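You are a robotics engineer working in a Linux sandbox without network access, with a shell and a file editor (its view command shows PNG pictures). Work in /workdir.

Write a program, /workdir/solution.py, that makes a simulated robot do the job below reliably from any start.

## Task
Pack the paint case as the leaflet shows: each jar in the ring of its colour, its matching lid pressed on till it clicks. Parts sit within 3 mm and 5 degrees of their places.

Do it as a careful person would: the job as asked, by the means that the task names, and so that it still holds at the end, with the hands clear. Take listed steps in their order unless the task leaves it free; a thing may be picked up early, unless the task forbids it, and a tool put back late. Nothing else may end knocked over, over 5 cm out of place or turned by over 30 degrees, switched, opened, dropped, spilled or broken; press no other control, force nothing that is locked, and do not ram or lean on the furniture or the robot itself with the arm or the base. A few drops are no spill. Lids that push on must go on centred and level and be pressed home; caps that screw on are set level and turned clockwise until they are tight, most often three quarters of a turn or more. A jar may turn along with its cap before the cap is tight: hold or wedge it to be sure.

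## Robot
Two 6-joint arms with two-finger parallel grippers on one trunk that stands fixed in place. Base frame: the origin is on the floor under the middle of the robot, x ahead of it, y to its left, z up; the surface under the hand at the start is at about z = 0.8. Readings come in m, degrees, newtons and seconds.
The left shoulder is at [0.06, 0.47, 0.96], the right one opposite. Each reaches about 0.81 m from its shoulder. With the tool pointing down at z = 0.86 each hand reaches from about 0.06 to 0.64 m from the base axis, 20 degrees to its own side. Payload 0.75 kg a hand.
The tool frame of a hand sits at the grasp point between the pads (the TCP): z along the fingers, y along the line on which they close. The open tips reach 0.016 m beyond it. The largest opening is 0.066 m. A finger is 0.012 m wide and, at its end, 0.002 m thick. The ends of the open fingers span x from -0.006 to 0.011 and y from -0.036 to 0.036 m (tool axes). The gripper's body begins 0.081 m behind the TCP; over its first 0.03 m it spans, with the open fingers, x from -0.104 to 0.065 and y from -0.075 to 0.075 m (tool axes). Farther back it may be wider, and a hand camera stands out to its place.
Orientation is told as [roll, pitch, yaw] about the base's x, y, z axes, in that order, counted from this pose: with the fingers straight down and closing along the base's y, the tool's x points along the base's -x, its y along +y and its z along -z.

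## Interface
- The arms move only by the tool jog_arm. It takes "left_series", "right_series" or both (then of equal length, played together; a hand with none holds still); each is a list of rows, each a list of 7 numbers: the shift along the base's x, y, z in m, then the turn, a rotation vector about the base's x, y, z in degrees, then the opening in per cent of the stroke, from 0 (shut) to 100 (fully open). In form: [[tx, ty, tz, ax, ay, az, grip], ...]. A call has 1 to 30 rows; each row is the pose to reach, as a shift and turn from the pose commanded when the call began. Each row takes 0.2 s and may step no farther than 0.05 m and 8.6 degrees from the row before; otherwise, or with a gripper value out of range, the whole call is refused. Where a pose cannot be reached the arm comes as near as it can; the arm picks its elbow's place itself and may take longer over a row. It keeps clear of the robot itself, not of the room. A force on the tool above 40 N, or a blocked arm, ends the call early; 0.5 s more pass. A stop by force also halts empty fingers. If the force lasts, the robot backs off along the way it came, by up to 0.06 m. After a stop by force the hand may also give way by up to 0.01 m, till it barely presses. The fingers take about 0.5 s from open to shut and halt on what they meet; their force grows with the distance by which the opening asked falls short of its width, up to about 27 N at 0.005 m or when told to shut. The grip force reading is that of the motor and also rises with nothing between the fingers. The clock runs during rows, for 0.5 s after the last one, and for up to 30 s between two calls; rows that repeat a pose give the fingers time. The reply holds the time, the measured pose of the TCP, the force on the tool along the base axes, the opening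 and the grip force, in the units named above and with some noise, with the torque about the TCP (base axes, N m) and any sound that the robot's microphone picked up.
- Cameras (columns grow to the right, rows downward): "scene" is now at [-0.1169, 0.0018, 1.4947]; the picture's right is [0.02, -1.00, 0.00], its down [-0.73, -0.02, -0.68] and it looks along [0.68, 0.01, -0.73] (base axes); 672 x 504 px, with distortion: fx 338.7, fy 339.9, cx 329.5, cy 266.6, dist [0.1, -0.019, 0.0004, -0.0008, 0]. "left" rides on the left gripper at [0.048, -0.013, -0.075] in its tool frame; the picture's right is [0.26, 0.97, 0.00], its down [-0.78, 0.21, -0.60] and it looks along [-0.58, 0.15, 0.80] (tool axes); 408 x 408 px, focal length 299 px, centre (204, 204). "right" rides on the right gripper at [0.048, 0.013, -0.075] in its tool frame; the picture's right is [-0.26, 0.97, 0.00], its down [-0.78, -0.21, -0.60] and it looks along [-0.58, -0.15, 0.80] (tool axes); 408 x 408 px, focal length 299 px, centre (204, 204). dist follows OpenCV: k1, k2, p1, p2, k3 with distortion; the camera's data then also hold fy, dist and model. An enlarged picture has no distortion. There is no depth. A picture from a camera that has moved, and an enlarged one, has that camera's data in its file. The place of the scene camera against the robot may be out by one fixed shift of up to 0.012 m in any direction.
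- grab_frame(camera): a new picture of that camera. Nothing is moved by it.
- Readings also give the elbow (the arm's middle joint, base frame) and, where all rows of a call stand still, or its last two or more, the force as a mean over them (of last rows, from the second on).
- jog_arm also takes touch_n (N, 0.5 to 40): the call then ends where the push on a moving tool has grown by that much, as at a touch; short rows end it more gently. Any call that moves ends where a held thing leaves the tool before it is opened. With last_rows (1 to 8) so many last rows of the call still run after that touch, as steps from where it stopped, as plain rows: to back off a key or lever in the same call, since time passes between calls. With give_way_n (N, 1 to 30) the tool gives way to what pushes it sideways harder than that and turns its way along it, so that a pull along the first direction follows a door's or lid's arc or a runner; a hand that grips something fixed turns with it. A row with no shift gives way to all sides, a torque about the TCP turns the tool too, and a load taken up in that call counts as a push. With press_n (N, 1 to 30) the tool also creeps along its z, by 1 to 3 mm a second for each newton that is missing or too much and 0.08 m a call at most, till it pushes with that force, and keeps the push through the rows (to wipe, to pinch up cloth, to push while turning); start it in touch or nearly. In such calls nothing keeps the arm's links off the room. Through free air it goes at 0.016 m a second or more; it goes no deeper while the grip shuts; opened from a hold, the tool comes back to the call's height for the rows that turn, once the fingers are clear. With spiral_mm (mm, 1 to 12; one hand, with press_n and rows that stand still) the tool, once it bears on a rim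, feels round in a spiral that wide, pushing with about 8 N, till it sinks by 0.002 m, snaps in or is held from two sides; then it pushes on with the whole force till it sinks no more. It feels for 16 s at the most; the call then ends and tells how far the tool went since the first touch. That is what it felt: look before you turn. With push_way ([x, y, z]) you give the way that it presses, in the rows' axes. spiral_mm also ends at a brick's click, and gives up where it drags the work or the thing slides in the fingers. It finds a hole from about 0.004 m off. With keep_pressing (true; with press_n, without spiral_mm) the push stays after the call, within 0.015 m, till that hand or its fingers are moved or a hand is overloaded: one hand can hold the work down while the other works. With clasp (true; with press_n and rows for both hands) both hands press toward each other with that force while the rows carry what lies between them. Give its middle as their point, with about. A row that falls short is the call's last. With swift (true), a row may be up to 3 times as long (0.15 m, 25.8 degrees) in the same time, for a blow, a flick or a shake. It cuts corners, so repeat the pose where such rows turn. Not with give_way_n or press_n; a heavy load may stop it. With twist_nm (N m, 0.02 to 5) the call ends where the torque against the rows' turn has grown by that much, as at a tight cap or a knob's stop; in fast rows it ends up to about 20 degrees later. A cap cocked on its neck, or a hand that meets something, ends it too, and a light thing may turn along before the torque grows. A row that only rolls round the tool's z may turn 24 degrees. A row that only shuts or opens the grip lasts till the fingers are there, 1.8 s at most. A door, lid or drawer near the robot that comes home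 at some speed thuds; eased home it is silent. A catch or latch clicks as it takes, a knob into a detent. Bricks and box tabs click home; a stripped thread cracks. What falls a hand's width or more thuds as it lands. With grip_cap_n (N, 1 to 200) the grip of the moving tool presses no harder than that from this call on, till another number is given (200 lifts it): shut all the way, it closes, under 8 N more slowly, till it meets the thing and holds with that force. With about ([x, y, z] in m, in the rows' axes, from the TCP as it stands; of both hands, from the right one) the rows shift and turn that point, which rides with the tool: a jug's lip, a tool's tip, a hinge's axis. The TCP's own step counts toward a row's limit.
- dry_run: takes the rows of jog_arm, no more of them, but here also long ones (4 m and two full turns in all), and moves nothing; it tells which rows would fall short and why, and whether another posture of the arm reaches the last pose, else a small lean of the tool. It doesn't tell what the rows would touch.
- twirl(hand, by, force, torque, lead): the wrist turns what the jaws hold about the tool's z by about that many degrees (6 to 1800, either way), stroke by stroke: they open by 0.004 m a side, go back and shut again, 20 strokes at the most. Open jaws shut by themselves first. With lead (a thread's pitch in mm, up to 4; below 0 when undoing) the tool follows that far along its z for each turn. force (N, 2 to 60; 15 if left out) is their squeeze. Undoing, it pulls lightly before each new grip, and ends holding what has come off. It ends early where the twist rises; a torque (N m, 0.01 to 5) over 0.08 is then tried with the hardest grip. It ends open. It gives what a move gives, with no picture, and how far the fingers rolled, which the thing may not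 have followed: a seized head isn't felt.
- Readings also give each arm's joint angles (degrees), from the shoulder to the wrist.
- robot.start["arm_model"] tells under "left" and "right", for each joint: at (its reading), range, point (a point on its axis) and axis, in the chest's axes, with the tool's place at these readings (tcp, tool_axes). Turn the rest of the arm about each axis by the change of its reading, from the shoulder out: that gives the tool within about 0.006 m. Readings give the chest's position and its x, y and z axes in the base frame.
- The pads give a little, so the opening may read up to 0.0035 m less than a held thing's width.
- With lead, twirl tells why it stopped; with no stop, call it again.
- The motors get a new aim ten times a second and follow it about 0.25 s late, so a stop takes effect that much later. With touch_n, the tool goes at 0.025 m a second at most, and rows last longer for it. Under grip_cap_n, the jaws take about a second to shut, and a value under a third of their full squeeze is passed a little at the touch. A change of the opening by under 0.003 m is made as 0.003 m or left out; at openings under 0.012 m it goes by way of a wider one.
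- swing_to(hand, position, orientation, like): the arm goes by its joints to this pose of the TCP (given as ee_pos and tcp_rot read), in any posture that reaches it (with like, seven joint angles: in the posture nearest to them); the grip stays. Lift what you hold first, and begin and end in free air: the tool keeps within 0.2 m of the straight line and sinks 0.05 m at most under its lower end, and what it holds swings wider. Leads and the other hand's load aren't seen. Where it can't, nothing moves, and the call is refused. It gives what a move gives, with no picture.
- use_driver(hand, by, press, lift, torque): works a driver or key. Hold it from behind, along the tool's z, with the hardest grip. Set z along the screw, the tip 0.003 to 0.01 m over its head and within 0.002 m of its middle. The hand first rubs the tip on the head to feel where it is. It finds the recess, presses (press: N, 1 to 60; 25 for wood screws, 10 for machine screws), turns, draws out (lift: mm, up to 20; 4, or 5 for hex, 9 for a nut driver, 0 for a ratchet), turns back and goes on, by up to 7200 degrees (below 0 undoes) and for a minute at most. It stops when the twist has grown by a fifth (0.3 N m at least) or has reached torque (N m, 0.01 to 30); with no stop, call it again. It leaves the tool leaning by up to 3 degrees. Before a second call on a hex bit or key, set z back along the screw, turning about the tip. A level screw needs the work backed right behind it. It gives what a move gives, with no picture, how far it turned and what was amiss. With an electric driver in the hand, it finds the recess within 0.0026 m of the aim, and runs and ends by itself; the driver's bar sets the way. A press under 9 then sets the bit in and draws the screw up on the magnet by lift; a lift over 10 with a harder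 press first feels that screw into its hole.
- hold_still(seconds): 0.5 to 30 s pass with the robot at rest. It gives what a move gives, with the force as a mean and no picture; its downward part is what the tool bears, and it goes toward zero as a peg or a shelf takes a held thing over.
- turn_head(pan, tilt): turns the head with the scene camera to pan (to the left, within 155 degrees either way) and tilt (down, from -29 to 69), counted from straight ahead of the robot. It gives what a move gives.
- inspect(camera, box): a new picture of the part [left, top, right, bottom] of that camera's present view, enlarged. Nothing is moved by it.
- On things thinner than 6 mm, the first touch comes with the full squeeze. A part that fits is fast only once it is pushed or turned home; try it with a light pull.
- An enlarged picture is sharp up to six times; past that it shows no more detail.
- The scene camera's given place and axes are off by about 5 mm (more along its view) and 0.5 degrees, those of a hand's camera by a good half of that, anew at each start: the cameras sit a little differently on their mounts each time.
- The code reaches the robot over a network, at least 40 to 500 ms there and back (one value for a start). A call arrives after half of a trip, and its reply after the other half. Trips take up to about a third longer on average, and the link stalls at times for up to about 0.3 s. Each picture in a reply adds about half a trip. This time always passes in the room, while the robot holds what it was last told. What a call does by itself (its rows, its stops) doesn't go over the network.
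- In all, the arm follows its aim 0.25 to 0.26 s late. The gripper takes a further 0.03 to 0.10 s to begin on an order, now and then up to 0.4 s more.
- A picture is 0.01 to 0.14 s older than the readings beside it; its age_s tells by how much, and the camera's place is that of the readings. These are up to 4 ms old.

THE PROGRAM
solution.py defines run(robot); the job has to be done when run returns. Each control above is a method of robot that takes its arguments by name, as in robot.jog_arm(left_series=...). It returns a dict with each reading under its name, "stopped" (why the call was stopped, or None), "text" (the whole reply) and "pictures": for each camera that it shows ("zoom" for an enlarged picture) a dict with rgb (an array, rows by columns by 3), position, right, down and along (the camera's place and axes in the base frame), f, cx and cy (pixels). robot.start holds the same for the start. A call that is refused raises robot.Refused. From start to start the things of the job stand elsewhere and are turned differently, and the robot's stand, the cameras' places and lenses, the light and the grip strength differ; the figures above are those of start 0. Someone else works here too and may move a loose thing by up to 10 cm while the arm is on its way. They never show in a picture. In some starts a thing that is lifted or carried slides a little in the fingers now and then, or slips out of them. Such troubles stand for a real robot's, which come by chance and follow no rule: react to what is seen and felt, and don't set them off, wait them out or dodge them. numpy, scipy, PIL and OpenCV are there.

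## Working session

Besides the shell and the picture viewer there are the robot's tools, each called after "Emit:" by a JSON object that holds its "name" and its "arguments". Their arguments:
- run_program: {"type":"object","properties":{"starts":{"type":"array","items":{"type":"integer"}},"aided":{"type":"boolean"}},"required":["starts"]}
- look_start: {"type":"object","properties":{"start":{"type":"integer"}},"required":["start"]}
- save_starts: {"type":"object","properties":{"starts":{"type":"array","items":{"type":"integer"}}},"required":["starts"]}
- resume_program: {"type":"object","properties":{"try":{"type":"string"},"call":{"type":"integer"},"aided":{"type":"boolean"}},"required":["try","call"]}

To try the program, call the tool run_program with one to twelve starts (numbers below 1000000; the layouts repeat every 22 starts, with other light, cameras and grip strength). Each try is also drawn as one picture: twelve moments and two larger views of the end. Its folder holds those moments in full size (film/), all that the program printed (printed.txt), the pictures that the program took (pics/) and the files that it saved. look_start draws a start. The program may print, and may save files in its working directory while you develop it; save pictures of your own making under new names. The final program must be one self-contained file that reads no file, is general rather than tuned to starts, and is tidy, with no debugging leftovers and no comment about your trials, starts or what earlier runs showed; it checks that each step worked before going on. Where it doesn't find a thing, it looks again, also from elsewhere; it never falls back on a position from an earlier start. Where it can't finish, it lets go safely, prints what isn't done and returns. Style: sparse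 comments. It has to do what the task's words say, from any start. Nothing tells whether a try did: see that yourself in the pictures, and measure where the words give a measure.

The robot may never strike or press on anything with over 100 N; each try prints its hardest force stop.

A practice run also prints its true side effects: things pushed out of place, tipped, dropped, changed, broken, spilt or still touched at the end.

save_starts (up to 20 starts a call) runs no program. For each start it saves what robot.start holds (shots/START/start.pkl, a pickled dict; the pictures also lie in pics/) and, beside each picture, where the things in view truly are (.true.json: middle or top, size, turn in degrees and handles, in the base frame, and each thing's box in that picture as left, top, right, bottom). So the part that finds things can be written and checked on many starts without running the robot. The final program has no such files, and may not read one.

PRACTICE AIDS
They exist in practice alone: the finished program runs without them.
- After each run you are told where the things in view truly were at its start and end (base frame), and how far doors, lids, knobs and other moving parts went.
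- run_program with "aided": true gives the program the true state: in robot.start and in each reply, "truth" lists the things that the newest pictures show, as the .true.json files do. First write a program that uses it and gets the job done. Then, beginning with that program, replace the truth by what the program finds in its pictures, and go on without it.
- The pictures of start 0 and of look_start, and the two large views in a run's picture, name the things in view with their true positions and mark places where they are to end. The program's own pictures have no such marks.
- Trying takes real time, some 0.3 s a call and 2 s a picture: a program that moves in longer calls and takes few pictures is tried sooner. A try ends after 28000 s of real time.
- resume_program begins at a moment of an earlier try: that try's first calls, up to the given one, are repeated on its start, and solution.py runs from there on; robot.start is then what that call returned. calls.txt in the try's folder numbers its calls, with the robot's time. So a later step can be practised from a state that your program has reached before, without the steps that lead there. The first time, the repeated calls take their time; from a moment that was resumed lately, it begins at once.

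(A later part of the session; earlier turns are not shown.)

```bash
cd /workdir && cat src/j_job.py
```

```text
# ---------------------------------------------------------------- the job

STEPS = [['pale divider'], ['dark divider'], ['muller'], ['bottle'], ['cup'], ['soap'],
         [c + ' jar' for c in RINGS], [c + ' lid' for c in RINGS]]
LID_SEAT = 37
# Heights above its place at which a part can catch on the way down, in mm.
CATCHES = {'pale divider': [RIM - FLOOR], 'dark divider': [40, RIM - FLOOR, 20], 'tool': [40],
           'jar': [INSERT - FLOOR], 'lid': [46 - LID_SEAT]}


class Lost(Trouble):
    """A thing is not where it was believed to be."""


class Aim:
    """Where to try next to get a thing in, given where it has caught so far."""
    GRID = np.mgrid[-16:17, -16:17].reshape(2, -1).T * .25 * MM

    def __init__(self, place, play):
        self.place, self.play, self.drift = place, play, np.zeros(2)
        away = np.hypot(*self.GRID.T) / MM
        self.odds = np.exp(-away ** 2) + .15 * np.exp(-(away / 2.5) ** 2)

    def at(self, height):
        return shifted(self.place(), np.r_[self.GRID[self.odds.argmax()] - self.drift, height])

    def missed(self, B):
        miss = (B - self.place())[:2, 3]
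        self.drift = np.clip(self.drift + .3 * (miss - self.GRID[self.odds.argmax()]), -MM, MM)
        self.odds = self.odds * (1 - .8 * np.exp(-((self.GRID - miss) ** 2).sum(1) / self.play ** 2))


class Packer(Cell):
    def __init__(self, robot):
        super().__init__(robot)
        self.route, self.origin, self.outlook, self.leeway = None, None, 0, 1.9 * MM
        self.mishaps = Trouble, robot.Refused

    def jar_of(self, thing):
        return [self.things[thing.name.replace('lid', 'jar')]] if thing.kind == 'lid' else []

    def mate(self, thing):
        """The part in the case that a thing has to fit onto, if any."""
        mates = [self.things['pale divider']] if thing.name == 'dark divider' else self.jar_of(thing)
        return [t for t in mates if t.holder is self.case]

    def goal(self, thing):
        """Where a thing belongs. It goes by its mate, once that stands in the case."""
        word = thing.name.split()[0]
        xy = (CROSSING, 0) if thing.kind == 'divider' else BAYS.get(word) or RINGS[word]
        place = np.r_[xy, FLOOR + LID_SEAT * (thing.kind == 'lid')] * MM
        for mate in self.mate(thing):
            off = carry(mate.value, UP * mate.shape.hi[2] * .9)[:2] - place[:2]
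            place[:2] += np.clip(off, -1.2 * MM, 1.2 * MM) if thing.kind == 'lid' else np.clip(.7 * off, -.6 * MM, .6 * MM)
        return self.case.pose @ pose(rz(np.pi / 2 * (word == 'dark')), place)

    def misfit(self, thing):
        """How far a thing is from its place: sideways, upward and in angle."""
        E = inv(self.goal(thing)) @ thing.pose
        shift = carry(E, thing.shape.middle) - thing.shape.middle
        yaw = wrap(heading(E[:, 0]) * thing.turns) / max(thing.turns, 1)
        return np.hypot(*shift[:2]), shift[2], np.hypot(tilt(E), yaw)

    def placed(self, thing):
        if not thing.known or thing.holder in self.arms:
            return False
        aside, above, askew = self.misfit(thing)
        if thing.kind == 'lid':
            return aside < 3 * MM and above < 6 * MM and askew < 9 * DEG
        return (aside < (self.leeway if thing.kind == 'tool' else 2.6 * MM)
                and above < (3 if thing.kind == 'divider' else 5) * MM and askew < 4.5 * DEG)

    def done(self, thing):
        if thing.kind == 'lid':
            return thing.fast and thing.known and self.misfit(thing)[0] < 8 * MM
        return thing.fast or self.placed(thing)

    def snap(self, lid, clicked):
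        for thing in [lid] + self.jar_of(lid):
            thing.fast = clicked

    # ------------------------------------------------------------ looking

    def begin(self):
        for arm in self.arms:
            self.calibrate(self.picture([self.robot.start['pictures'][arm.name]], arm))
            self.park(arm)
        for tilt_down in (50, 56, 44):
            self.aim_head(0, tilt_down)
            if self.find_case(pic := self.panorama()):
                break
        else:
            raise Trouble('the case was not found')
        self.take_stock(self.balance(pic))
        for arm in self.arms:
            self.get_bearings(arm)
        for thing in self.things.values():
            if thing.grips and (not thing.known or self.doubtful(thing)):
                self.attempt(self.seek, thing)

    def aim_head(self, pan, tilt_down):
        self.robot.turn_head(pan=pan, tilt=tilt_down)
        self.overview = self.robot.grab_frame(camera='scene')['pictures']['scene']
        self.head.reset(camera_pose(self.overview), spread(8 * MM, .4 * DEG))

    def get_bearings(self, arm):
        """Learns the errors of an arm from views of the case."""
        sightings = 0
        for yaw in (15, 65, 40, -10, 90):
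            point = carry(self.case.pose, np.array([-40 + 20 * arm.side, 0, INSERT]) * MM)
            pic = self.view(arm, point, arm.side * yaw * DEG)
            sightings += bool(self.observe(pic, self.case)[0])
            if sightings == 2:
                self.balance(pic)
                return self.park(arm)
        raise Trouble(f'the {arm.name} camera does not show the case')

    def lose(self, thing):
        """Forgets where a thing is; if it was near its place, it may well be in it."""
        near = gap(thing.pose, self.goal(thing))[0] < .08
        thing.forget()
        thing.hints = [self.goal(thing)] * int(near)

    def doubtful(self, thing):
        return not thing.checked and (not thing.upright or thing.last is not None)

    def seek(self, thing):
        """Looks for a thing with the hands' cameras: where it seems to be, where it was, and along the table."""
        if thing.known:
            thing.hints, thing.holder, thing.known = [thing.pose] + thing.hints, None, False
        stray, spots = self.straying(thing), []
        along = [self.case.pose @ pose(None, (u, v, 0)) for u in (-.27, .25, -.42, .38, 0) for v in (-.06, .07)]
        likely = [B[:2, 3] for B in thing.hints] + ([] if thing.last is None else [thing.last])
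        for xy in likely + [B[:2, 3] for B in sorted(along, key=stray)]:
            if all(np.linalg.norm(xy - other) > 50 * MM for other in spots):
                spots.append(xy)
        for xy in spots[:1] + spots:
            arm = self.arms[int(xy[1] < 0)]
            self.park(self.other(arm))
            self.outlook = (self.outlook + 50) % 110
            if self.search(self.view(arm, np.r_[xy, TABLE + .02], arm.side * (self.outlook - 30) * DEG), thing):
                return
        thing.refuted += [B[:2, 3] for B in thing.hints[:1]]
        raise Lost(f'the {thing.name} was not found')

    def look(self, arm, thing, scene=True):
        """Checks the case and a thing in or over it, with the hand's camera and from above."""
        things = [self.case] + [mate for mate in self.mate(thing) if thing.holder is arm] + [thing]
        self.case.loosen([.2 * MM, .2 * MM, 0], [0, 0, .05 * DEG])
        if thing.holder is arm:
            thing.fade(1, self.slip(thing) * .1 ** 2)
        verdicts = [self.observe(self.hand_picture(arm), *things)]
        if scene or not all(verdicts[0]):
            verdicts.append(self.observe(self.scene_picture(thing.pose[:3, 3], .11), *things))
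        if not any(v[0] for v in verdicts):
            raise Lost('the case is not where it was')
        if not any(v[-1] for v in verdicts):
            if thing.holder is not arm:
                self.lose(thing)
            raise Lost(f'the {thing.name} is not to be seen')

    # ------------------------------------------------------------ taking

    def plan(self, thing):
        terrain = self.terrain(thing, *self.jar_of(thing))
        stops = [(self.goal(thing), 0)]
        route = Route(self.arms, thing, stops, terrain)
        held = thing.holder in self.arms
        if (route.next_stop(thing.holder) if held else route.start())[0] > RELAY + 1:
            if not held:
                self.map = self.panorama()
            spots = self.spare_spots(thing, terrain, tilt(thing.pose) > 40 * DEG)
            route = Route(self.arms, thing, stops + spots, terrain)
        return route

    def spare_spots(self, thing, terrain, lying):
        """Poses on free wood in which a thing can be set down for a while, each with its cost."""
        if thing.kind == 'divider':
            return self.props(thing) if lying else []
        reach = thing.shape.hi[0] + (12 if lying else 8) * MM
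        u, v = np.mgrid[-.5:.51:.02, -.135:.1:.015].reshape(2, -1)
        outside = (abs(u) > .17 + reach) | (abs(v) > .085 + reach)
        rim = reach * np.array([rz(a)[0] for a in np.arange(12) * np.pi / 6])
        free = [(self.roughness(X[:2], reach + 6 * MM) + 2 * (terrain.far[terrain.cell(X + rim)] > 0).mean(), X[:2])
                for X in carry(self.case.pose, np.c_[u, v, 0 * u][outside])
                if not terrain.wide[terrain.cell(X + rim)].any()]
        spots = []
        for rough, xy in sorted(free, key=lambda f: f[0]):
            if rough < 1 and all(np.linalg.norm(xy - other) > 45 * MM for _, other in spots):
                spots.append((rough, xy))
        turns = [rz(heading(self.case.pose[:, 0]) + k * np.pi / 6) for k in range(3 if thing.turns else 1)]
        turns += [rz(k * np.pi / 4) @ ry(np.pi / 2) for k in range(8 * lying)]
        return [(resting(thing.shape, R, xy, TABLE), RELAY + rough) for rough, xy in spots[:30] for R in turns]

    def props(self, thing):
        """Poses in which a fallen divider can be stood on end against a wall of the case, to be taken by its faces."""
        lean, stops = 6 * DEG, []
        clear = 4 * MM - (thing.shape.hi[0] - (RIM - FLOOR) * MM) * np.tan(lean)
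        for k, aside, flip in itertools.product(range(4), (-33, 33), (0, np.pi)):
            wall = self.case.pose @ pose(rz(k * np.pi / 2), (CROSSING * MM, 0, 0))
            xy = carry(wall, np.array([aside * MM, (63 if k % 2 else 67) * MM - clear, 0]))[:2]
            R = wall[:3, :3] @ rx(-lean) @ rz(flip) @ ry(np.pi / 2)
            stops.append((resting(thing.shape, R, xy, TABLE + FLOOR * MM), RELAY))
        return stops

    def sight_for_grasp(self, arm, thing, number):
        """Sees a thing with the hand's camera and gives the tool's pose for a grasp of it."""
        pic = self.hand_picture(arm)
        near = [t for t in self.known(thing) if t.grips and not t.holder and gap(t.pose, thing.pose)[0] < .075]
        thing.fade(1, self.slip(thing) * .2 ** 2)
        if not self.observe(pic, thing, *near)[0]:
            thing.shunned.append(arm.pose)
            thing.forget(refuted=not thing.checked)
            raise Lost(f'the {thing.name} is not where it was')
        if thing.upright:
            pivot = pose(None, thing.shape.middle * (1.8 if thing.kind == 'divider' else 1))
            thing.value = thing.value @ pivot @ pose(aligning(UP, thing.pose[2, :3])) @ inv(pivot)
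        costs, tools = rate(arm, thing, thing.pose, TAKE, self.terrain(thing, *self.jar_of(thing)))
        turns = np.array([gap(T, arm.pose)[1] for T in tools[number]])
        spin = np.argmin(costs[number] + 3 * turns)
        if costs[number, spin] > NEVER or turns[spin] > 45 * DEG:
            raise Trouble(f'the {thing.name} has to be taken in another way')
        return tools[number, spin]

    def fetch(self, thing):
        self.route = self.plan(thing)
        cost, arm, number = self.route.start()
        grasp = thing.grips[number]
        note(self, 'fetch', thing, arm, cost, grasp)
        if cost > 2 * CROWDED and not thing.checked:
            return self.seek(thing)
        if cost > BLOCKED:
            thing.forget(refuted=True)
            raise Lost(f'the {thing.name} is out of reach')
        self.park(self.other(arm))
        costs, tools = rate(arm, thing, thing.pose, TAKE, self.route.terrain)
        arm.grip = min(grasp.width + 2 * TAKE, OPEN)
        self.hover(arm, backed(tools[number, costs[number].argmin()], 60 * MM))
        arm.straight(backed(self.sight_for_grasp(arm, thing, number), 28 * MM))
        T = self.sight_for_grasp(arm, thing, number)
        for short in (18, 6):
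            arm.straight(backed(T, short * MM), 5 * MM)
        arm.straight(T, 2 * MM, free=False)
        note(self, 'grasp', thing, arm, T)
        arm.squeeze(grasp.width - 10 * MM)
        if abs(arm.width + 1.2 * MM - grasp.width) > 3 * MM:
            arm.squeeze(grasp.width + 2 * TAKE)
            thing.shunned.append(T)
            thing.loosen(3 * MM, 5 * DEG)
            raise Trouble(f'the fingers did not close well on the {thing.name}')
        self.origin = T @ inv(grasp.tool)
        overhung = not thing.holder and self.route.terrain.far[self.route.terrain.cell(T[:3, 3])] > TABLE + .098
        thing.put(self.origin, spread(1 * MM, 1.2 * DEG), arm)
        arm.load, arm.hold, thing.handled, thing.fast = thing, arm.width, True, False
        arm.anchor(arm.slack)
        arm.straight(raised(backed(arm.pose, 30 * MM), 15 * MM) if overhung else raised(arm.pose, 45 * MM), 5 * MM)
        self.check_hold(arm)
        thing.fade(1, self.slip(thing) * .3 ** 2)
        self.observe(self.hand_picture(arm), thing)

    def check_hold(self, arm):
        thing = arm.load
        if arm.width < arm.hold - min(6 * MM, arm.hold * .6):
            arm.load = None
            self.lose(thing)
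            raise Lost(f'the {thing.name} has slipped from the fingers')

    # ------------------------------------------------------------ putting

    def deliver(self, arm):
        thing = arm.load
        cost, stop, spin = self.route.next_stop(arm)
        if cost > NEVER or stop == 0 and cost > RELAY + 2:
            self.route = self.plan(thing)
            cost, stop, spin = self.route.next_stop(arm)
        note(self, 'deliver', thing, arm, cost, stop)
        if cost > NEVER:
            self.set_down(arm, self.origin)
            raise Trouble(f'the {thing.name} has to be taken in another way')
        if stop == 0:
            self.insert(arm, lambda: self.goal(thing) @ spin)
        else:
            self.set_down(arm, self.route.stops[stop][0] @ spin)

    def carry_to(self, arm, B, step=2.5 * MM, free=False):
        """Moves the held thing straight to a pose; returns how far above that it stays."""
        arm.straight(B @ inv(arm.load.value), step, free)
        self.check_hold(arm)
        return arm.load.pose[2, 3] - B[2, 3]

    def arrive(self, arm, B):
        arm.follow(arm.run_up(B @ inv(arm.load.value), -UP, 8 * MM))
        self.check_hold(arm)

    def set_down(self, arm, B, doubt=BOARD + 4 * MM):
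        thing = arm.load
        self.travel(arm, raised(B, doubt + 18 * MM) @ inv(thing.value))
        self.check_hold(arm)
        self.observe(self.hand_picture(arm), self.case, thing)
        self.observe(self.scene_picture(thing.pose[:3, 3], .11), thing)
        self.arrive(arm, raised(B, doubt + 3 * MM))
        self.sink(arm, lambda: B, doubt)
        self.release(arm, None)
        if not self.observe(self.hand_picture(arm), thing)[0]:
            thing.forget()
            thing.hints = [B]
            raise Lost(f'the {thing.name} has not stayed where it was set down')

    def insert(self, arm, place):
        thing = arm.load
        aim = Aim(place, (.9 if thing.kind == 'divider' else 1.3) * MM)
        catches = np.array(CATCHES.get(thing.name) or CATCHES[thing.kind]) * MM
        self.travel(arm, aim.at(catches[0] + 14 * MM) @ inv(thing.value))
        self.check_hold(arm)
        self.look(arm, thing)
        arm.clicked = False
        for attempt in range(12):
            self.arrive(arm, aim.at(catches[0] + 4 * MM))
            if thing.kind == 'divider' or attempt % 2 == 0:
                self.look(arm, thing)
            if self.enter(arm, aim, catches):
                break
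            self.carry_to(arm, raised(thing.pose, catches[0] + 6 * MM - self.misfit(thing)[1]), 4 * MM)
        else:
            thing.shunned.append(arm.pose)
            raise Trouble(f'the {thing.name} does not go in')
        if thing.kind == 'lid':
            self.press(arm, 11, lambda: self.misfit(thing)[1])
        elif thing.kind == 'tool':
            self.centre(arm, place)
        else:
            self.sink(arm, place)
        self.release(arm, self.case)
        if thing.kind == 'lid':
            thing.put(raised(place(), 1.5 * MM), spread([.7 * MM, .7 * MM, 1.5 * MM], 2 * DEG), self.case)
            self.snap(thing, arm.clicked)
        elif thing.kind == 'tool':
            standing = pose(aligning(thing.pose[:3, 2], UP) @ thing.pose[:3, :3], np.r_[thing.pose[:2, 3], place()[2, 3]])
            thing.put(standing, spread([1.3 * MM, 1.3 * MM, .3 * MM], [.3 * DEG, .3 * DEG, 1.5 * DEG]), self.case)
        self.look(arm, thing, scene=False)
        note(self, 'placed', thing, arm)

    def enter(self, arm, aim, catches):
        """Lowers the held thing gently past each edge on which it can catch; tells if it got by them all."""
        thing = arm.load
        self.arrive(arm, aim.at(catches[0] + 3 * MM))
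        note(self, 'ready', thing, arm)
        for number, catch in enumerate(catches):
            # The dark divider's last catch is the notch; a miss there says nothing about the grooves.
            aim, tries = (copy.copy(aim), 6) if number == 2 else (aim, 1)
            for again in range(tries):
                if again or self.misfit(thing)[1] > catch + 7 * MM:
                    self.carry_to(arm, aim.at(catch + 3 * MM), free=True)
                stuck = self.carry_to(arm, aim.at(catch - 3.5 * MM)) > 2 * MM
                note(self, 'peck', thing, arm, catch, stuck)
                if not stuck or arm.clicked:
                    break
                aim.missed(thing.pose)
            else:
                return False
            if thing.kind == 'divider' and catch < 30 * MM:
                thing.fade(1, self.slip(thing) * .2 ** 2)
                self.look(arm, thing)
                ends = carry(thing.pose, np.outer([-1, 1], [thing.shape.hi[0], 0, 0]))[:, 2] - aim.at(catch)[2, 3]
                note(self, 'ends', thing, arm, ends)
                if ends.max() > -1 * MM:
                    return False
        return True

    def sink(self, arm, place, doubt=4 * MM):
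        """Lowers the held thing until it stands on ground that is no more than doubt above its place."""
        thing = arm.load
        target = height = thing.pose[2, 3] - place()[2, 3]
        while True:
            target = max(target - 14 * MM, doubt - MM) if target > doubt + MM else target - 3 * MM
            lag, before = self.carry_to(arm, raised(place(), target)), height
            height = target + lag
            if height < doubt and lag > 1.2 * MM and (height < 1.5 * MM or before - height < .8 * MM) or height < -5 * MM:
                break
            if lag > 10 * MM:
                raise Trouble(f'the {thing.name} is caught on the way down')
            if thing.kind == 'tool' and height > doubt + 3 * MM and before - height > 3 * MM:
                arm.anchor(arm.slack)
                target = height
        note(self, 'sunk', thing, arm)

    def centre(self, arm, place):
        """Sets a tool down until it stands in the middle of its compartment."""
        thing, drift = arm.load, np.zeros(3)
        for tolerance in np.array([1, 1.1, 1.2, 1.4, 1.6, np.inf]) * MM:
            self.sink(arm, lambda: shifted(place(), -drift))
            if self.misfit(thing)[0] < tolerance:
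                return
            drift[:2] += .4 * (thing.pose - place())[:2, 3]
            for height in (5, 4):
                self.carry_to(arm, shifted(raised(place(), height * MM), -drift), free=True)

    def press(self, arm, most, above):
        """Pushes a lid straight down, harder and harder until it clicks, and eases off again."""
        start, lead, relaxed = arm.pose, np.zeros(6), arm.give(1)
        for force in range(3, most + 1, 4):
            if arm.clicked or above() < -3.5 * MM:
                break
            upright = arm.solve(raised(start, arm.pose[2, 3] - start[2, 3]))[0]
            lead += .6 * (upright - arm.q)
            aim = upright + lead + arm.give(force)
            reply = arm.jog([(arm.aim + aim) / 2, aim])
            note(self, 'press', arm.load, arm, force, above(), start, reply)
            if reply['stopped']:
                return
        aim = arm.q + relaxed
        arm.jog([arm.aim + (aim - arm.aim) * k / 3 for k in (1, 2, 3)])
        arm.slack = relaxed

    def press_home(self, lid):
        """Presses a lid that lies on its jar with the shut fingertips."""
        top = carry(lid.pose, UP * lid.shape.hi[2])
        turns = [pointing(yaw, lean) for yaw in np.arange(24) * np.pi / 12 for lean in np.arange(5) * 11 * DEG]
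        tools = np.array([pose(R, top - R @ FINGERTIP) for R in turns])
        terrain = self.terrain(lid, *self.jar_of(lid))
        costs = np.array([ease(arm, tools, 0, terrain, TABLE) for arm in self.arms]) + reluctance(lid, tools)
        a, k = np.unravel_index(costs.argmin(), costs.shape)
        arm, R = self.arms[a], turns[k]
        self.park(self.other(arm))
        arm.grip = 0
        self.hover(arm, raised(tools[k], 25 * MM))
        self.look(arm, lid)
        T = pose(R, carry(lid.pose, UP * lid.shape.hi[2]) - R @ FINGERTIP)
        for _ in range(2):
            arm.follow(arm.run_up(raised(T, 5 * MM), -UP, 8 * MM))
        arm.clicked = False
        arm.straight(raised(T, -1 * MM), 2 * MM, free=False)
        self.press(arm, 39, lambda: arm.pose[2, 3] - T[2, 3] + 4 * MM)
        arm.straight(raised(arm.pose, 30 * MM), 6 * MM)
        self.snap(lid, arm.clicked)
        lid.loosen(1 * MM, 2 * DEG)
        self.look(arm, lid)
        note(self, 'pressed', lid, arm)
        if not lid.fast:
            lid.shunned.append(T)
            raise Trouble(f'the {lid.name} has not clicked')

    def release(self, arm, holder):
        thing = arm.load
        thing.put(thing.pose, spread(1 * MM, 1.5 * DEG), holder)
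        arm.load, thing.checked = None, True
        arm.squeeze(arm.width + 2 * LET_GO + 1.5 * MM)
        arm.anchor(arm.slack)
        arm.straight(raised(backed(arm.pose, 20 * MM), 30 * MM), 6 * MM)

    # ------------------------------------------------------------ the whole

    def attempt(self, step, *arguments):
        """Takes a step. If it goes wrong, gets the hands clear, looks at the table if need be, and gives False."""
        try:
            step(*arguments)
            return True
        except self.mishaps as trouble:
            print(trouble)
            lost = isinstance(trouble, Lost)
        for arm in self.arms:
            try:
                if arm.pose[2, 3] < TABLE + .12:
                    arm.anchor(0 * arm.slack)
                    arm.straight(raised(arm.pose, 50 * MM), 6 * MM)
                if arm.load:
                    self.check_hold(arm)
            except self.mishaps:
                lost = True
        try:
            if lost:
                self.take_stock(self.panorama())
        except self.mishaps as trouble:
            print(trouble)
        return False

    def advance(self, thing):
        if not self.case.known:
            self.take_stock(self.panorama())
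        elif thing.holder in self.arms:
            self.deliver(thing.holder)
        elif not thing.known or self.doubtful(thing):
            self.seek(thing)
        elif self.placed(thing):
            self.press_home(thing)
        else:
            self.fetch(thing)

    def pack(self, thing):
        troubles = 0
        for _ in range(24):
            if self.done(thing) or troubles > 6:
                break
            troubles += (not self.attempt(self.advance, thing)) * (1 if thing.known else 2)
        for doubt in (12, 45, 90):
            if thing.holder in self.arms:
                self.attempt(self.set_down, thing.holder, self.origin, doubt * MM)

    def easiest(self, things):
        """Of things that may go in any order: one with room around it, far places first."""
        def rank(thing):
            if not thing.known:
                return 2, 0
            route = Route(self.arms, thing, [(self.goal(thing), 0)], self.terrain(thing, *self.jar_of(thing)))
            picks = min(rate(arm, thing, thing.pose, TAKE, route.terrain)[0].min() for arm in self.arms)
            return int(picks > CROWDED or tilt(thing.pose) > 40 * DEG), -route.held.min()
        return min(things, key=rank) if len(things) > 1 else things[0]

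    def pack_all(self):
        for step in STEPS:
            things = [self.things[name] for name in step]
            things = [t for t in things if all(self.done(jar) for jar in self.jar_of(t))]
            while things := [t for t in things if not self.done(t)]:
                thing = self.easiest(things)
                self.pack(thing)
                things.remove(thing)
                if thing.kind == 'divider':
                    thing.fast = self.done(thing)
                if thing.holder in self.arms or thing.kind == 'divider' and not thing.fast:
                    return
            if step == ['soap']:
                self.attempt(self.review)
                for thing in self.things.values():
                    if thing.kind == 'tool' and thing.holder is self.case:
                        self.pack(thing)
                self.leeway = 2.7 * MM

    def review(self):
        """Looks over all that is in the case, from above and with a hand's camera."""
        for arm in self.arms:
            self.park(arm)
        packed = [t for t in self.known() if t.holder is self.case and (t.kind == 'lid' or not t.fast)]
        for thing in packed:
            thing.loosen([.6 * MM, .6 * MM, .3 * MM], [.4 * DEG, .4 * DEG, .6 * DEG])
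        self.case.loosen([1 * MM, 1 * MM, 0], [0, 0, .3 * DEG])
        verdicts = [self.observe(self.scene_picture(raised(self.case.pose, .03)[:3, 3], .19), self.case, *packed)]
        for arm, u in zip(self.arms, (-62, CROSSING)):
            point = carry(self.case.pose, np.array([u, 0, RIM]) * MM)
            if any(gap(t.pose, pose(None, point))[0] < .08 for t in packed):
                verdicts.append(self.observe(self.view(arm, point, arm.side * 30 * DEG), self.case, *packed))
                self.park(arm)
        for thing, *seen in list(zip([self.case] + packed, *verdicts))[1:]:
            note(self, 'review', thing, arm)
            if False in seen and True not in seen:
                self.lose(thing)

    def undone(self):
        return [name for step in STEPS for name in step if not self.done(self.things[name])]

    def work(self):
        self.begin()
        for _ in range(3):
            self.pack_all()
            if any(arm.load for arm in self.arms):
                break
            self.attempt(self.review)
            if not self.undone():
                break


def run(robot):
    packer = Packer(robot)
    for step in [packer.work] + [functools.partial(packer.park, arm) for arm in packer.arms]:
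        try:
            step()
        except packer.mishaps as trouble:
            print(trouble)
    print('Not done: ' + ', '.join(packer.undone()) if packer.undone() else 'The case is packed.')
```

```bash
cd /workdir && cat src/i_cell.py src/g_find.py
```

```text
# ---------------------------------------------------------------- looking and moving

def grasps(*rows):
    return [Grasp(*row, lean) for row in rows for lean in LEANS]


def rest_doubt(T, shift):
    """How well the pose of a thing is known that has been seen resting, upright or not."""
    lean = (1.5 if tilt(T) < 5 * DEG else 9) * DEG
    A = adjoint(pose(T[:3, :3].T))
    return A @ spread([shift, shift, 4 * MM], [lean, lean, 5 * DEG]) @ A.T


class Cell:
    """The robot and what it knows of the table."""

    def __init__(self, robot):
        self.robot, self.belief = robot, Belief()
        self.arms = [Arm(robot, name, self.belief) for name in ('left', 'right')]
        self.head = Part(self.belief, np.eye(4), spread(8 * MM, .4 * DEG))
        self.gains = {camera: np.ones(3) for camera in [None] + self.arms}
        self.overview, self.map, self.things = None, None, {}
        self.case = self.add('case', case_shape())
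        self.add('mill', mill_shape())
        self.add('rack', rack_shape())
        self.add('muller', muller_shape(), 0, grasps((0, 58, 28.4, 0)))
        self.add('bottle', bottle_shape(), 0, grasps((0, 76, 21.6, 0), (0, 40, 42.6, 1)))
        self.add('soap', soap_shape(), 4, grasps((0, 48, 42, 0), (0, 32, 42, .5)))
        self.add('cup', cup_shape(), 0, grasps((0, 48, 45.6, 0), (0, 32, 45, .5)))
        for name, length, paint in (('dark divider', 141, 'walnut'), ('pale divider', 125, 'birch')):
            faces = grasps((37.5 - length / 2, 28, 6, 0), (-18, 28, 6, .4), (25, 28, 6, .8))
            edges = [EdgeGrasp(along, 0, lean) for along in (-45, -30, -15, 15, 30, 45) for lean in LEANS[:15]]
            self.add(name, divider_shape(length, paint, paint == 'birch'), 2, faces + edges)
        colours = sorted(RINGS, key=lambda c: c in ('white', 'black'))
        for colour in colours:
            self.add(colour + ' jar', jar_shape(colour), 0, grasps((0, 27, 36, 0), (0, 31, 36, .3), (0, 13, 36, .6)))
        for colour in colours:
            self.add(colour + ' lid', lid_shape(colour), 0, grasps((0, 6.5, 38, 0), (0, 8, 38, .2), (0, 9.5, 38, .6)))

    def add(self, name, *details):
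        self.things[name] = Thing(self.belief, name, *details)
        return self.things[name]

    def other(self, arm):
        return self.arms[arm is self.arms[0]]

    def known(self, but=None):
        return [t for t in self.things.values() if t.known and t is not but]

    def terrain(self, *but):
        standing = [t for t in self.things.values() if t.holder not in self.arms and t not in but]
        return Terrain([carry(B, t.shape.cloud) for t in standing for B in ([t.pose] if t.known else t.hints[:1])])

    def eye(self, pic):
        return pic.arm.mount.after(pic.arm.frame()) if pic.arm else self.head.after(self.belief.origin())

    def picture(self, shots, arm=None):
        return Picture(shots, self.gains[arm], arm)

    def balance(self, pic):
        """Sets a camera's colour balance by the case's grey insert, and gives the picture anew."""
        T = inv(self.eye(pic)[0]) @ self.case.pose
        uv, paint, _ = self.sight(pic, self.case, T).skin(T, 9999)
        if (paint == PAINT['grey']).sum() > 40:
            self.gains[pic.arm] *= GREY / np.median(sample(pic.rgb, uv[paint == PAINT['grey']]), 0)
        return self.picture(pic.shots, pic.arm)

    def hand_picture(self, arm):
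        arm.flex.loosen(.2 * MM, .03 * DEG)
        return self.picture([self.robot.grab_frame(camera=arm.name)['pictures'][arm.name]], arm)

    def pixel(self, X):
        """Where points lie in the scene camera's whole, distorted picture."""
        view, X = self.overview, carry(inv(self.head.value), np.atleast_2d(X))
        K = np.array([[view['f'], 0, view['cx']], [0, view.get('fy', view['f']), view['cy']], [0, 0, 1]])
        return cv2.projectPoints(X, np.zeros(3), np.zeros(3), K, np.array(view.get('dist', [0.0] * 5)))[0][:, 0]

    def zoom(self, uv):
        size = np.array(self.overview['rgb'].shape[1::-1])
        half = size / 2 * np.clip((np.ptp(uv, axis=0) / size).max(), 1 / 6, 1)
        middle = np.clip((uv.min(0) + uv.max(0)) / 2, half, size - half)
        return self.robot.inspect(camera='scene', box=np.r_[middle - half, middle + half].tolist())['pictures']['zoom']

    def scene_picture(self, point, reach):
        around = reach * np.array([[.7, 0, 0], [-.7, 0, 0], [0, 1, 0], [0, -1, 0]])
        return self.picture([self.zoom(self.pixel(point + around))])

    def hands(self, pic):
        return [screen for arm in self.arms for screen in arm.screens(arm is pic.arm)]

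    def sight(self, pic, thing, T):
        back = inv(self.eye(pic)[0])
        screens = [(shape, back @ S, slack) for shape, S, slack in self.hands(pic)]
        centre = carry(T, thing.shape.middle)
        for other in self.known(thing):
            S = back @ other.pose
            X = carry(S, other.shape.middle)
            aside = np.linalg.norm(X - centre * np.clip(X @ centre / (centre @ centre), 0, 1))
            if aside < thing.shape.radius + other.shape.radius:
                near = other is self.case or other.holder is thing or thing.holder is other.holder is self.case
                screens.append((other.shape, S, .3 * MM if near else -.7 * MM))
        return Sight(pic, thing.shape, back[:3, 2], screens)

    def observe(self, pic, *things):
        """Refines things in a picture. For each: True if it is there, False if not, None if it is out of sight."""
        verdicts = []
        for thing in things:
            T, H, S = self.belief.relate(self.eye(pic), thing.frame())
            sight = self.sight(pic, thing, T)
            edges = sight.outline(T)[0]
            if len(edges) < 22 or edges[:, 11].sum() < 8:
                verdicts.append(None)
                continue
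            d, info, share = sight.locate(T, S)
            odd = d @ np.linalg.solve(S, d) > 20
            covered = thing.holder is self.case and any(arm.load for arm in self.arms)
            if (share < .68 or odd) and not covered:
                slip = self.slip(thing)
                wide = sight.locate(T, S + slip)
                if wide[2] > share + (-.03 if odd else .12) and sight.painted(T @ twist(wide[0])) > .3:
                    thing.fade(1, slip)
                    S, (d, info, share) = S + slip, wide
            familiar = (thing.checked or thing is self.case) and d @ np.linalg.solve(S, d) < 5
            there = share > (.5 if familiar else .7) or share > .3 and sight.painted(T @ twist(d)) > .28
            if there:
                blur, depth = .12 * MM / thing.shape.radius, np.r_[inv(T)[:3, 3], 0, 0, 0]
                self.belief.learn(H, S, d, info, spread(.12 * MM, blur) + 3 * blur ** 2 * np.outer(depth, depth))
            trace(self, pic, thing, sight, T, d, S, share, there)
            verdicts.append(there)
        return verdicts

    def slip(self, thing):
        """How far a thing may have been shifted unnoticed and still be recognised."""
        if thing.holder in self.arms:
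            A = adjoint(inv(thing.value) @ pose(None, PINCH))
            return A @ spread(np.array([3, .5, 4]) * MM, np.array([2, 9, 2]) * DEG) @ A.T
        if thing.kind == 'divider' and thing.upright:
            return spread(4 * MM, np.array([.5, 1.5, 6]) * DEG)
        return spread(4 * MM, 6 * DEG) if thing.grips else spread([5 * MM, 5 * MM, 0], [0, 0, 1.5 * DEG])

    def taken(self, pic, but):
        """At half size, the parts of a picture that show known things."""
        mask, back = np.zeros(pic.hsv[::2, ::2].shape[:2], np.float32), inv(self.eye(pic)[0])
        for other in self.known(but):
            X = carry(back @ other.pose, other.shape.cloud)
            if other.grips and X[:, 2].min() > .02:
                cv2.fillConvexPoly(mask, cv2.convexHull((pic.project(X) / 2).astype(np.int32)), 1)
        return mask

    def search(self, pic, thing):
        """Looks for a thing all over a picture. What a hand's camera finds is checked in the view from above."""
        case, stray = self.case.pose, self.straying(thing)
        near, far = (-.14, .15) if thing.last is None else (-.21, .22)
        u, v = np.mgrid[-.63:.64:.07, near:far if thing.grips else .3:.07].reshape(2, -1)
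        search = Search(pic, self.eye(pic)[0], thing.shape, self.taken(pic, thing), stray, self.ground)
        poses = search.candidates(carry(case, np.c_[u, v, 0 * u])[:, :2], *postures(thing, heading(case[:, 0])))
        found, poses, middle = [], poses + thing.hints, pose(None, thing.shape.middle)
        fallen = [B for B in poses if tilt(B) > (75 if thing.shape.round else 35) * DEG]
        poses += [B @ middle @ pose(rx(np.pi)) @ inv(middle) for B in fallen]
        for B in poses:
            merit, _, B = self.judge(pic, thing, B)
            if pic.arm and merit > .2:
                second, weight, _ = self.judge(self.map, thing, B)
                merit = (merit + second) / (1 + weight)
            found.append((merit - .03 * tilt(B) ** .5 - .3 * self.clashes(thing, B) - stray(B), B))
        found.sort(key=lambda f: -f[0])
        trace_search(self, thing, found, pic)
        if not pic.arm:
            thing.hints = [B for merit, B in found[:4] if merit > .2]
        for merit, B in found[:1]:
            if merit > (.42 if thing.grips else .25):
                thing.put(B, rest_doubt(B, 3 * MM), self.case if self.in_case(B[:2, 3]) else None)
                if not self.observe(pic, thing)[0]:
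                    thing.holder, thing.known = None, False
                elif pic.arm:
                    self.observe(self.map, thing)
                thing.checked = bool(pic.arm)
        return thing.known

    def judge(self, pic, thing, B):
        """The merit of a pose for a thing in a picture, the most that its view allows, and that pose refined."""
        eye, shape = self.eye(pic)[0], thing.shape
        T = inv(eye) @ B
        sight = self.sight(pic, thing, T)
        if len(sight.outline(T)[0]) < 22:
            return 0, 0, B
        d, _, share = sight.locate(T, rest_doubt(B, 3 * MM if pic.arm else 2 * MM), np.inf)
        T = T @ twist(d)
        shown = len(sight.outline(T, 9999)[0]) / max(len(Sight(pic, shape, UP).outline(T, 9999)[0]), 1)
        most = pic.holds(pic.project(carry(T, shape.cloud))).mean() ** .5 * shown ** .35
        merit = most * share * sight.painted(T) ** .5 * (1 - .5 * shape.round * sight.spilt(T))
        if thing.name == 'cup' and tilt(eye @ T) > 40 * DEG:
            merit *= 1 - .4 * sight.reversed(T)
        return merit, most, eye @ T

    def in_case(self, xy):
        return (abs(carry(inv(self.case.pose), np.r_[xy, TABLE])[:2]) < self.case.shape.hi[:2]).all()

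    def ground(self, xy):
        if not self.in_case(xy):
            return TABLE + BOARD / 2
        return TABLE + (INSERT if carry(inv(self.case.pose), np.r_[xy, TABLE])[0] < 28 * MM else FLOOR) * MM

    def straying(self, thing):
        """How unlikely a place is for a thing: it is expected where it was, or else near its like."""
        like = [t.pose[:2, 3] for t in self.known(thing) if t.kind == thing.kind and not t.holder]
        near = [thing.last] if thing.last is not None else like if thing.grips else []
        reach = .06 if thing.kind == 'divider' else .15

        def stray(B):
            xy = B[:2, 3]
            away = min((ramp(np.linalg.norm(xy - other), reach, 3 * reach) for other in near), default=0)
            away += ramp(np.linalg.norm(xy - self.case.pose[:2, 3]), .58, .72)
            refuted = sum(np.linalg.norm(xy - other) < 15 * MM for other in thing.refuted)
            return .2 * away + .08 * min(refuted, 2) + self.in_case(xy) * (.08 if thing.handled else .3)
        return stray

    def clashes(self, thing, B):
        X = carry(B, thing.shape.middle)
        return any((abs(carry(inv(t.pose), X) - t.shape.middle) < (t.shape.hi - t.shape.lo) / 2 - 3 * MM).all()
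                   for t in self.known(thing) if t is not self.case)

    def panorama(self):
        """The whole table in one sharp picture."""
        for arm in self.arms:
            self.park(arm)
        width = self.overview['rgb'].shape[1]
        far, near = self.pixel([(.78, 0, TABLE + .05), (.2, 0, TABLE)])[:, 1]
        us, vs = np.linspace(18, width - 18, 5), np.linspace(far, near, 3)
        return self.picture([self.zoom(np.array([[us[i] - 4, vs[k] - 4], [us[i + 1] + 4, vs[k + 1] + 4]]))
                             for i in range(4) for k in range(2)])

    def find_case(self, pic):
        self.case.loosen([1 * MM, 1 * MM, 0], [0, 0, .3 * DEG])
        if not (self.case.known and self.observe(pic, self.case)[0]):
            self.case.put(find_rings(pic, self.eye(pic)[0]), spread([8 * MM, 8 * MM, .3 * MM], [.001, .001, .03]))
            self.case.known = bool(self.observe(pic, self.case)[0])
        return self.case.known

    def take_stock(self, pic):
        """Checks the known things in a picture of the table and looks for the others."""
        self.map = pic
        if not self.find_case(pic):
            raise Trouble('the case is not to be seen')
        for thing in self.known(self.case):
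            if not thing.holder and self.observe(pic, thing)[0] is False:
                thing.forget()
        for thing in 2 * list(self.things.values()):
            if not thing.known:
                self.search(pic, thing)

    def calibrate(self, pic):
        """Finds where a hand's camera sits from the open fingers in its picture."""
        arm = pic.arm
        T, H, S = self.belief.relate(self.eye(pic), arm.frame())
        sight = Sight(pic, finger_shape(arm.width), self.eye(pic)[0][2, :3])
        d, info, share = sight.locate(T, S, np.inf)
        if share > .4:
            self.belief.learn(H, S, d, info, spread(.3 * MM, .1 * DEG))

    def travel(self, arm, T):
        """Takes the hand over everything to a pose."""
        A, terrain = arm.pose, self.terrain()
        P = hand_points(max(arm.width, arm.grip))
        if arm.load:
            P = np.vstack([P, carry(arm.load.value, arm.load.shape.cloud[::3])])
        for rise in np.arange(0, .2, .015):
            z = min(A[2, 3], T[2, 3]) + rise
            A2, T2 = raised(A, max(z - A[2, 3], 0)), raised(T, max(z - T[2, 3], 0))
            qa, qb = arm.solve(A2)[0], arm.solve(T2)[0]
            n = int(np.ceil(max(gap(A2, T2)[0] / .028, abs(qb - qa).max() / (6 * DEG)))) + 2
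            s = np.arange(1, n + 1) / n
            across = [qa + (qb - qa) * k for k in s - .1 * np.sin(2 * np.pi * s)]
            X = np.array([carry(arm.at(q), P) for q in [qa] + across])
            if terrain.shortfall(X) < -14 * MM:
                break
        up = arm.line(A, A2, .02) if A2[2, 3] > A[2, 3] else []
        down = arm.line(T2, T, .015) if T2[2, 3] > T[2, 3] else []
        arm.follow(up + across + down)

    def hover(self, arm, T):
        """Takes the empty hand to a pose, or as far above it as is safe."""
        short = self.terrain().shortfall(carry(T, hand_points(arm.grip)))
        self.travel(arm, raised(T, max(short + 10 * MM, 0)))

    def view(self, arm, point, yaw):
        """A picture of a point by a hand's camera, if possible with the hand turned to yaw."""
        yaws = np.arange(-180, 180, 15) * DEG
        sight = carry(arm.mount.value, UP * .27)
        T = np.array([pose(R, point - R @ sight) for lean in (0, 12, 24) for R in (pointing(a, lean * DEG) for a in yaws)])
        self.hover(arm, T[np.argmin(strain(arm, T) + np.tile(wrap(yaws - yaw) ** 2, 3))])
        return self.hand_picture(arm)

    def roughness(self, xy, radius):
        """How little a spot looked like bare, level wood in the last picture of the table, from 0 to 1."""
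        offsets = np.mgrid[-1:1:21j, -1:1:21j].reshape(2, -1).T
        P = xy + offsets[np.hypot(*offsets.T) <= 1] * radius
        uv = self.map.project(carry(inv(self.head.value), np.c_[P, np.full(len(P), TABLE + BOARD / 2)]))
        hsv = self.map.colour(uv)
        dark, bright = np.percentile(hsv[:, 2], [3, 97])
        return max(ramp(dark / (bright + 1e-6), .82, .62), ramp(likeness(hsv, PAINT['wood']).mean(), .9, .7))

    def park(self, arm):
        home = pose(pointing(0), (.3, -.5 * arm.side, 1.12))
        if gap(arm.pose, home)[0] > .05:
            self.travel(arm, home)


# ---------------------------------------------------------------- finding things

def find_rings(pic, eye):
    """The pose of the case that best puts its six rings on rings of their colours."""
    step = 3 * MM
    x, y = np.meshgrid(np.arange(.15, .8, step), np.arange(-.6, .6, step), indexing='ij')
    hsv = pic.colour(pic.project(carry(inv(eye), np.stack([x, y, 0 * x + TABLE + INSERT * MM], -1))))
    ring = abs(np.hypot(*np.mgrid[-10:11, -10:11]) * step - 22 * MM) < 3 * MM
    kernel = ring / ring.sum() - ~ring / (~ring).sum()
    maps = {c: cv2.filter2D(likeness(hsv, PAINT[c]), -1, kernel) for c in RINGS}
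    found = []
    for yaw in np.arange(0, 360, 2) * DEG:
        total = sum(np.roll(maps[c], -np.rint(rz(yaw)[:2, :2] @ at * MM / step).astype(int), (0, 1))
                    for c, at in RINGS.items())
        found.append((total.max(), yaw, total.argmax()))
    _, yaw, k = max(found)
    return pose(rz(yaw), (x.flat[k], y.flat[k], TABLE))


def postures(thing, yaw):
    """The ways in which a thing may rest: a few for a first search, and all of them in groups of one lean."""
    step = 8 * MM / thing.shape.radius
    turns = np.arange(0, 2 * np.pi / thing.turns, step) if thing.turns else [0]
    if not thing.grips:
        turns, leans = yaw + step * np.array([0] if thing.shape.round else range(-3, 4)), []
    elif thing.kind == 'divider':
        leans = [] if thing.last is None else [(46, 36), (72, 48), (90, 48)]
    else:
        leans = [(20, 6), (52, 8), (90, 12)][:2 if thing.kind == 'lid' else 3]
    groups = [[rz(a) for a in turns]] + [[rz(2 * np.pi * k / n) @ rx(lean * DEG) @ rz(a) for k in range(n)
                                          for a in (turns if lean < 45 else [0])] for lean, n in leans]
    return groups[0] + (groups[-1][::3] if leans else []), groups


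def resting(shape, R, xy, ground):
    """The pose of a shape turned by R, with its middle over xy and its lowest point on the ground."""
    return pose(R, np.r_[xy - (R @ shape.middle)[:2], ground - (shape.cloud @ R[2]).min()])


class Search:
    """Slides templates of a shape over a picture, in which what is accounted for counts little."""

    def __init__(self, pic, eye, shape, taken, stray, ground):
        self.pic, self.eye, self.shape, self.stray, self.ground = pic, eye, shape, stray, ground
        paints = [cv2.GaussianBlur(likeness(pic.hsv[::2, ::2], p), (0, 0), 1) for p in shape.paints]
        self.maps = np.array([np.where(taken, .28, m) for m in paints] + [np.where(taken, .15, m) for m in pic.ridges])
        self.sight = Sight(pic, shape, eye[2, :3])

    def seeds(self, places):
        """The places around which there is enough of the shape's paint."""
        skin = self.shape.patches[self.shape.patches[:, 5] > -.5]
        paint = self.maps[np.bincount(np.searchsorted(self.shape.paints, skin[:, 6]), skin[:, 7]).argmax()]
        paint = cv2.dilate(cv2.GaussianBlur(paint, (0, 0), 5), np.ones((51, 51), np.uint8))
        X = carry(inv(self.eye), np.c_[places, np.full(len(places), TABLE + self.shape.middle[2])])
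        uv = self.pic.project(X)
        return places[self.pic.holds(uv) & (X[:, 2] > .05) & (sample(paint, uv / 2) > .3)]

    def match(self, R, xy, reach):
        """The best score of a posture within reach of a place, and its pose."""
        pic, shape = self.pic, self.shape
        T = inv(self.eye) @ resting(shape, R, xy, self.ground(xy))
        E, edge, normal = self.sight.outline(T, 90)
        skin, paint, weight = self.sight.skin(T, 70)
        if len(E) < 20 or len(skin) < 10:
            return 0.0, self.eye @ T
        outer = (E[:, 10] == OUTSIDE) * E[:, 11] * np.isin(E[:, 9], shape.paints)
        way = np.rint(np.arctan2(normal[:, 1], normal[:, 0]) * 8 / np.pi).astype(int) % 8
        layer = np.r_[np.searchsorted(shape.paints, np.r_[paint, E[:, 9] * (outer > 0)]), len(shape.paints) + way]
        weight = np.r_[weight / weight.sum(), -.5 * outer / (outer.sum() + 1e-9), 2.5 * E[:, 11] / E[:, 11].sum()]
        centre = carry(T, shape.middle)
        n = int(reach * pic.f / centre[2] / 4) + 1
        steps = np.arange(-n, n + 1) * 2
        j, i = (np.clip(np.rint(v / 2).astype(int)[:, None] + steps, 0, size - 1)
                for v, size in zip(np.r_[skin, edge + normal * 6, edge].T, self.maps.shape[:0:-1]))
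        score = np.tensordot(weight, self.maps[layer[:, None, None], i[:, :, None], j[:, None]], 1)
        row, column = np.unravel_index(score.argmax(), score.shape)
        ray = self.eye[:3, :3] @ pic.ray(pic.project(centre) + 2 * steps[[column, row]])
        way = self.eye[:3, :3] @ centre
        B = shifted(self.eye @ T, ray * way[2] / ray[2] - way)
        return float(score.max()) - 3 * self.stray(B), B

    def candidates(self, places, few, groups):
        def best(Rs, xy, reach):
            return max((self.match(R, xy, reach) for R in Rs), key=lambda m: m[0])

        spots = []
        for _, T in sorted((best(few, xy, 44 * MM) for xy in self.seeds(places)), key=lambda m: -m[0]):
            xy = carry(T, self.shape.middle)[:2]
            if len(spots) < 5 and all(np.linalg.norm(xy - other) > 20 * MM for other in spots):
                spots.append(xy)
        spots += [xy + (dx, 0) for xy in spots[:1] for dx in (-.033, .033)]
        found = sorted((best(Rs, xy, 18 * MM) for xy in spots for Rs in groups), key=lambda m: -m[0])
        return [T for score, T in found[:7] if score > found[0][0] - .8]
```

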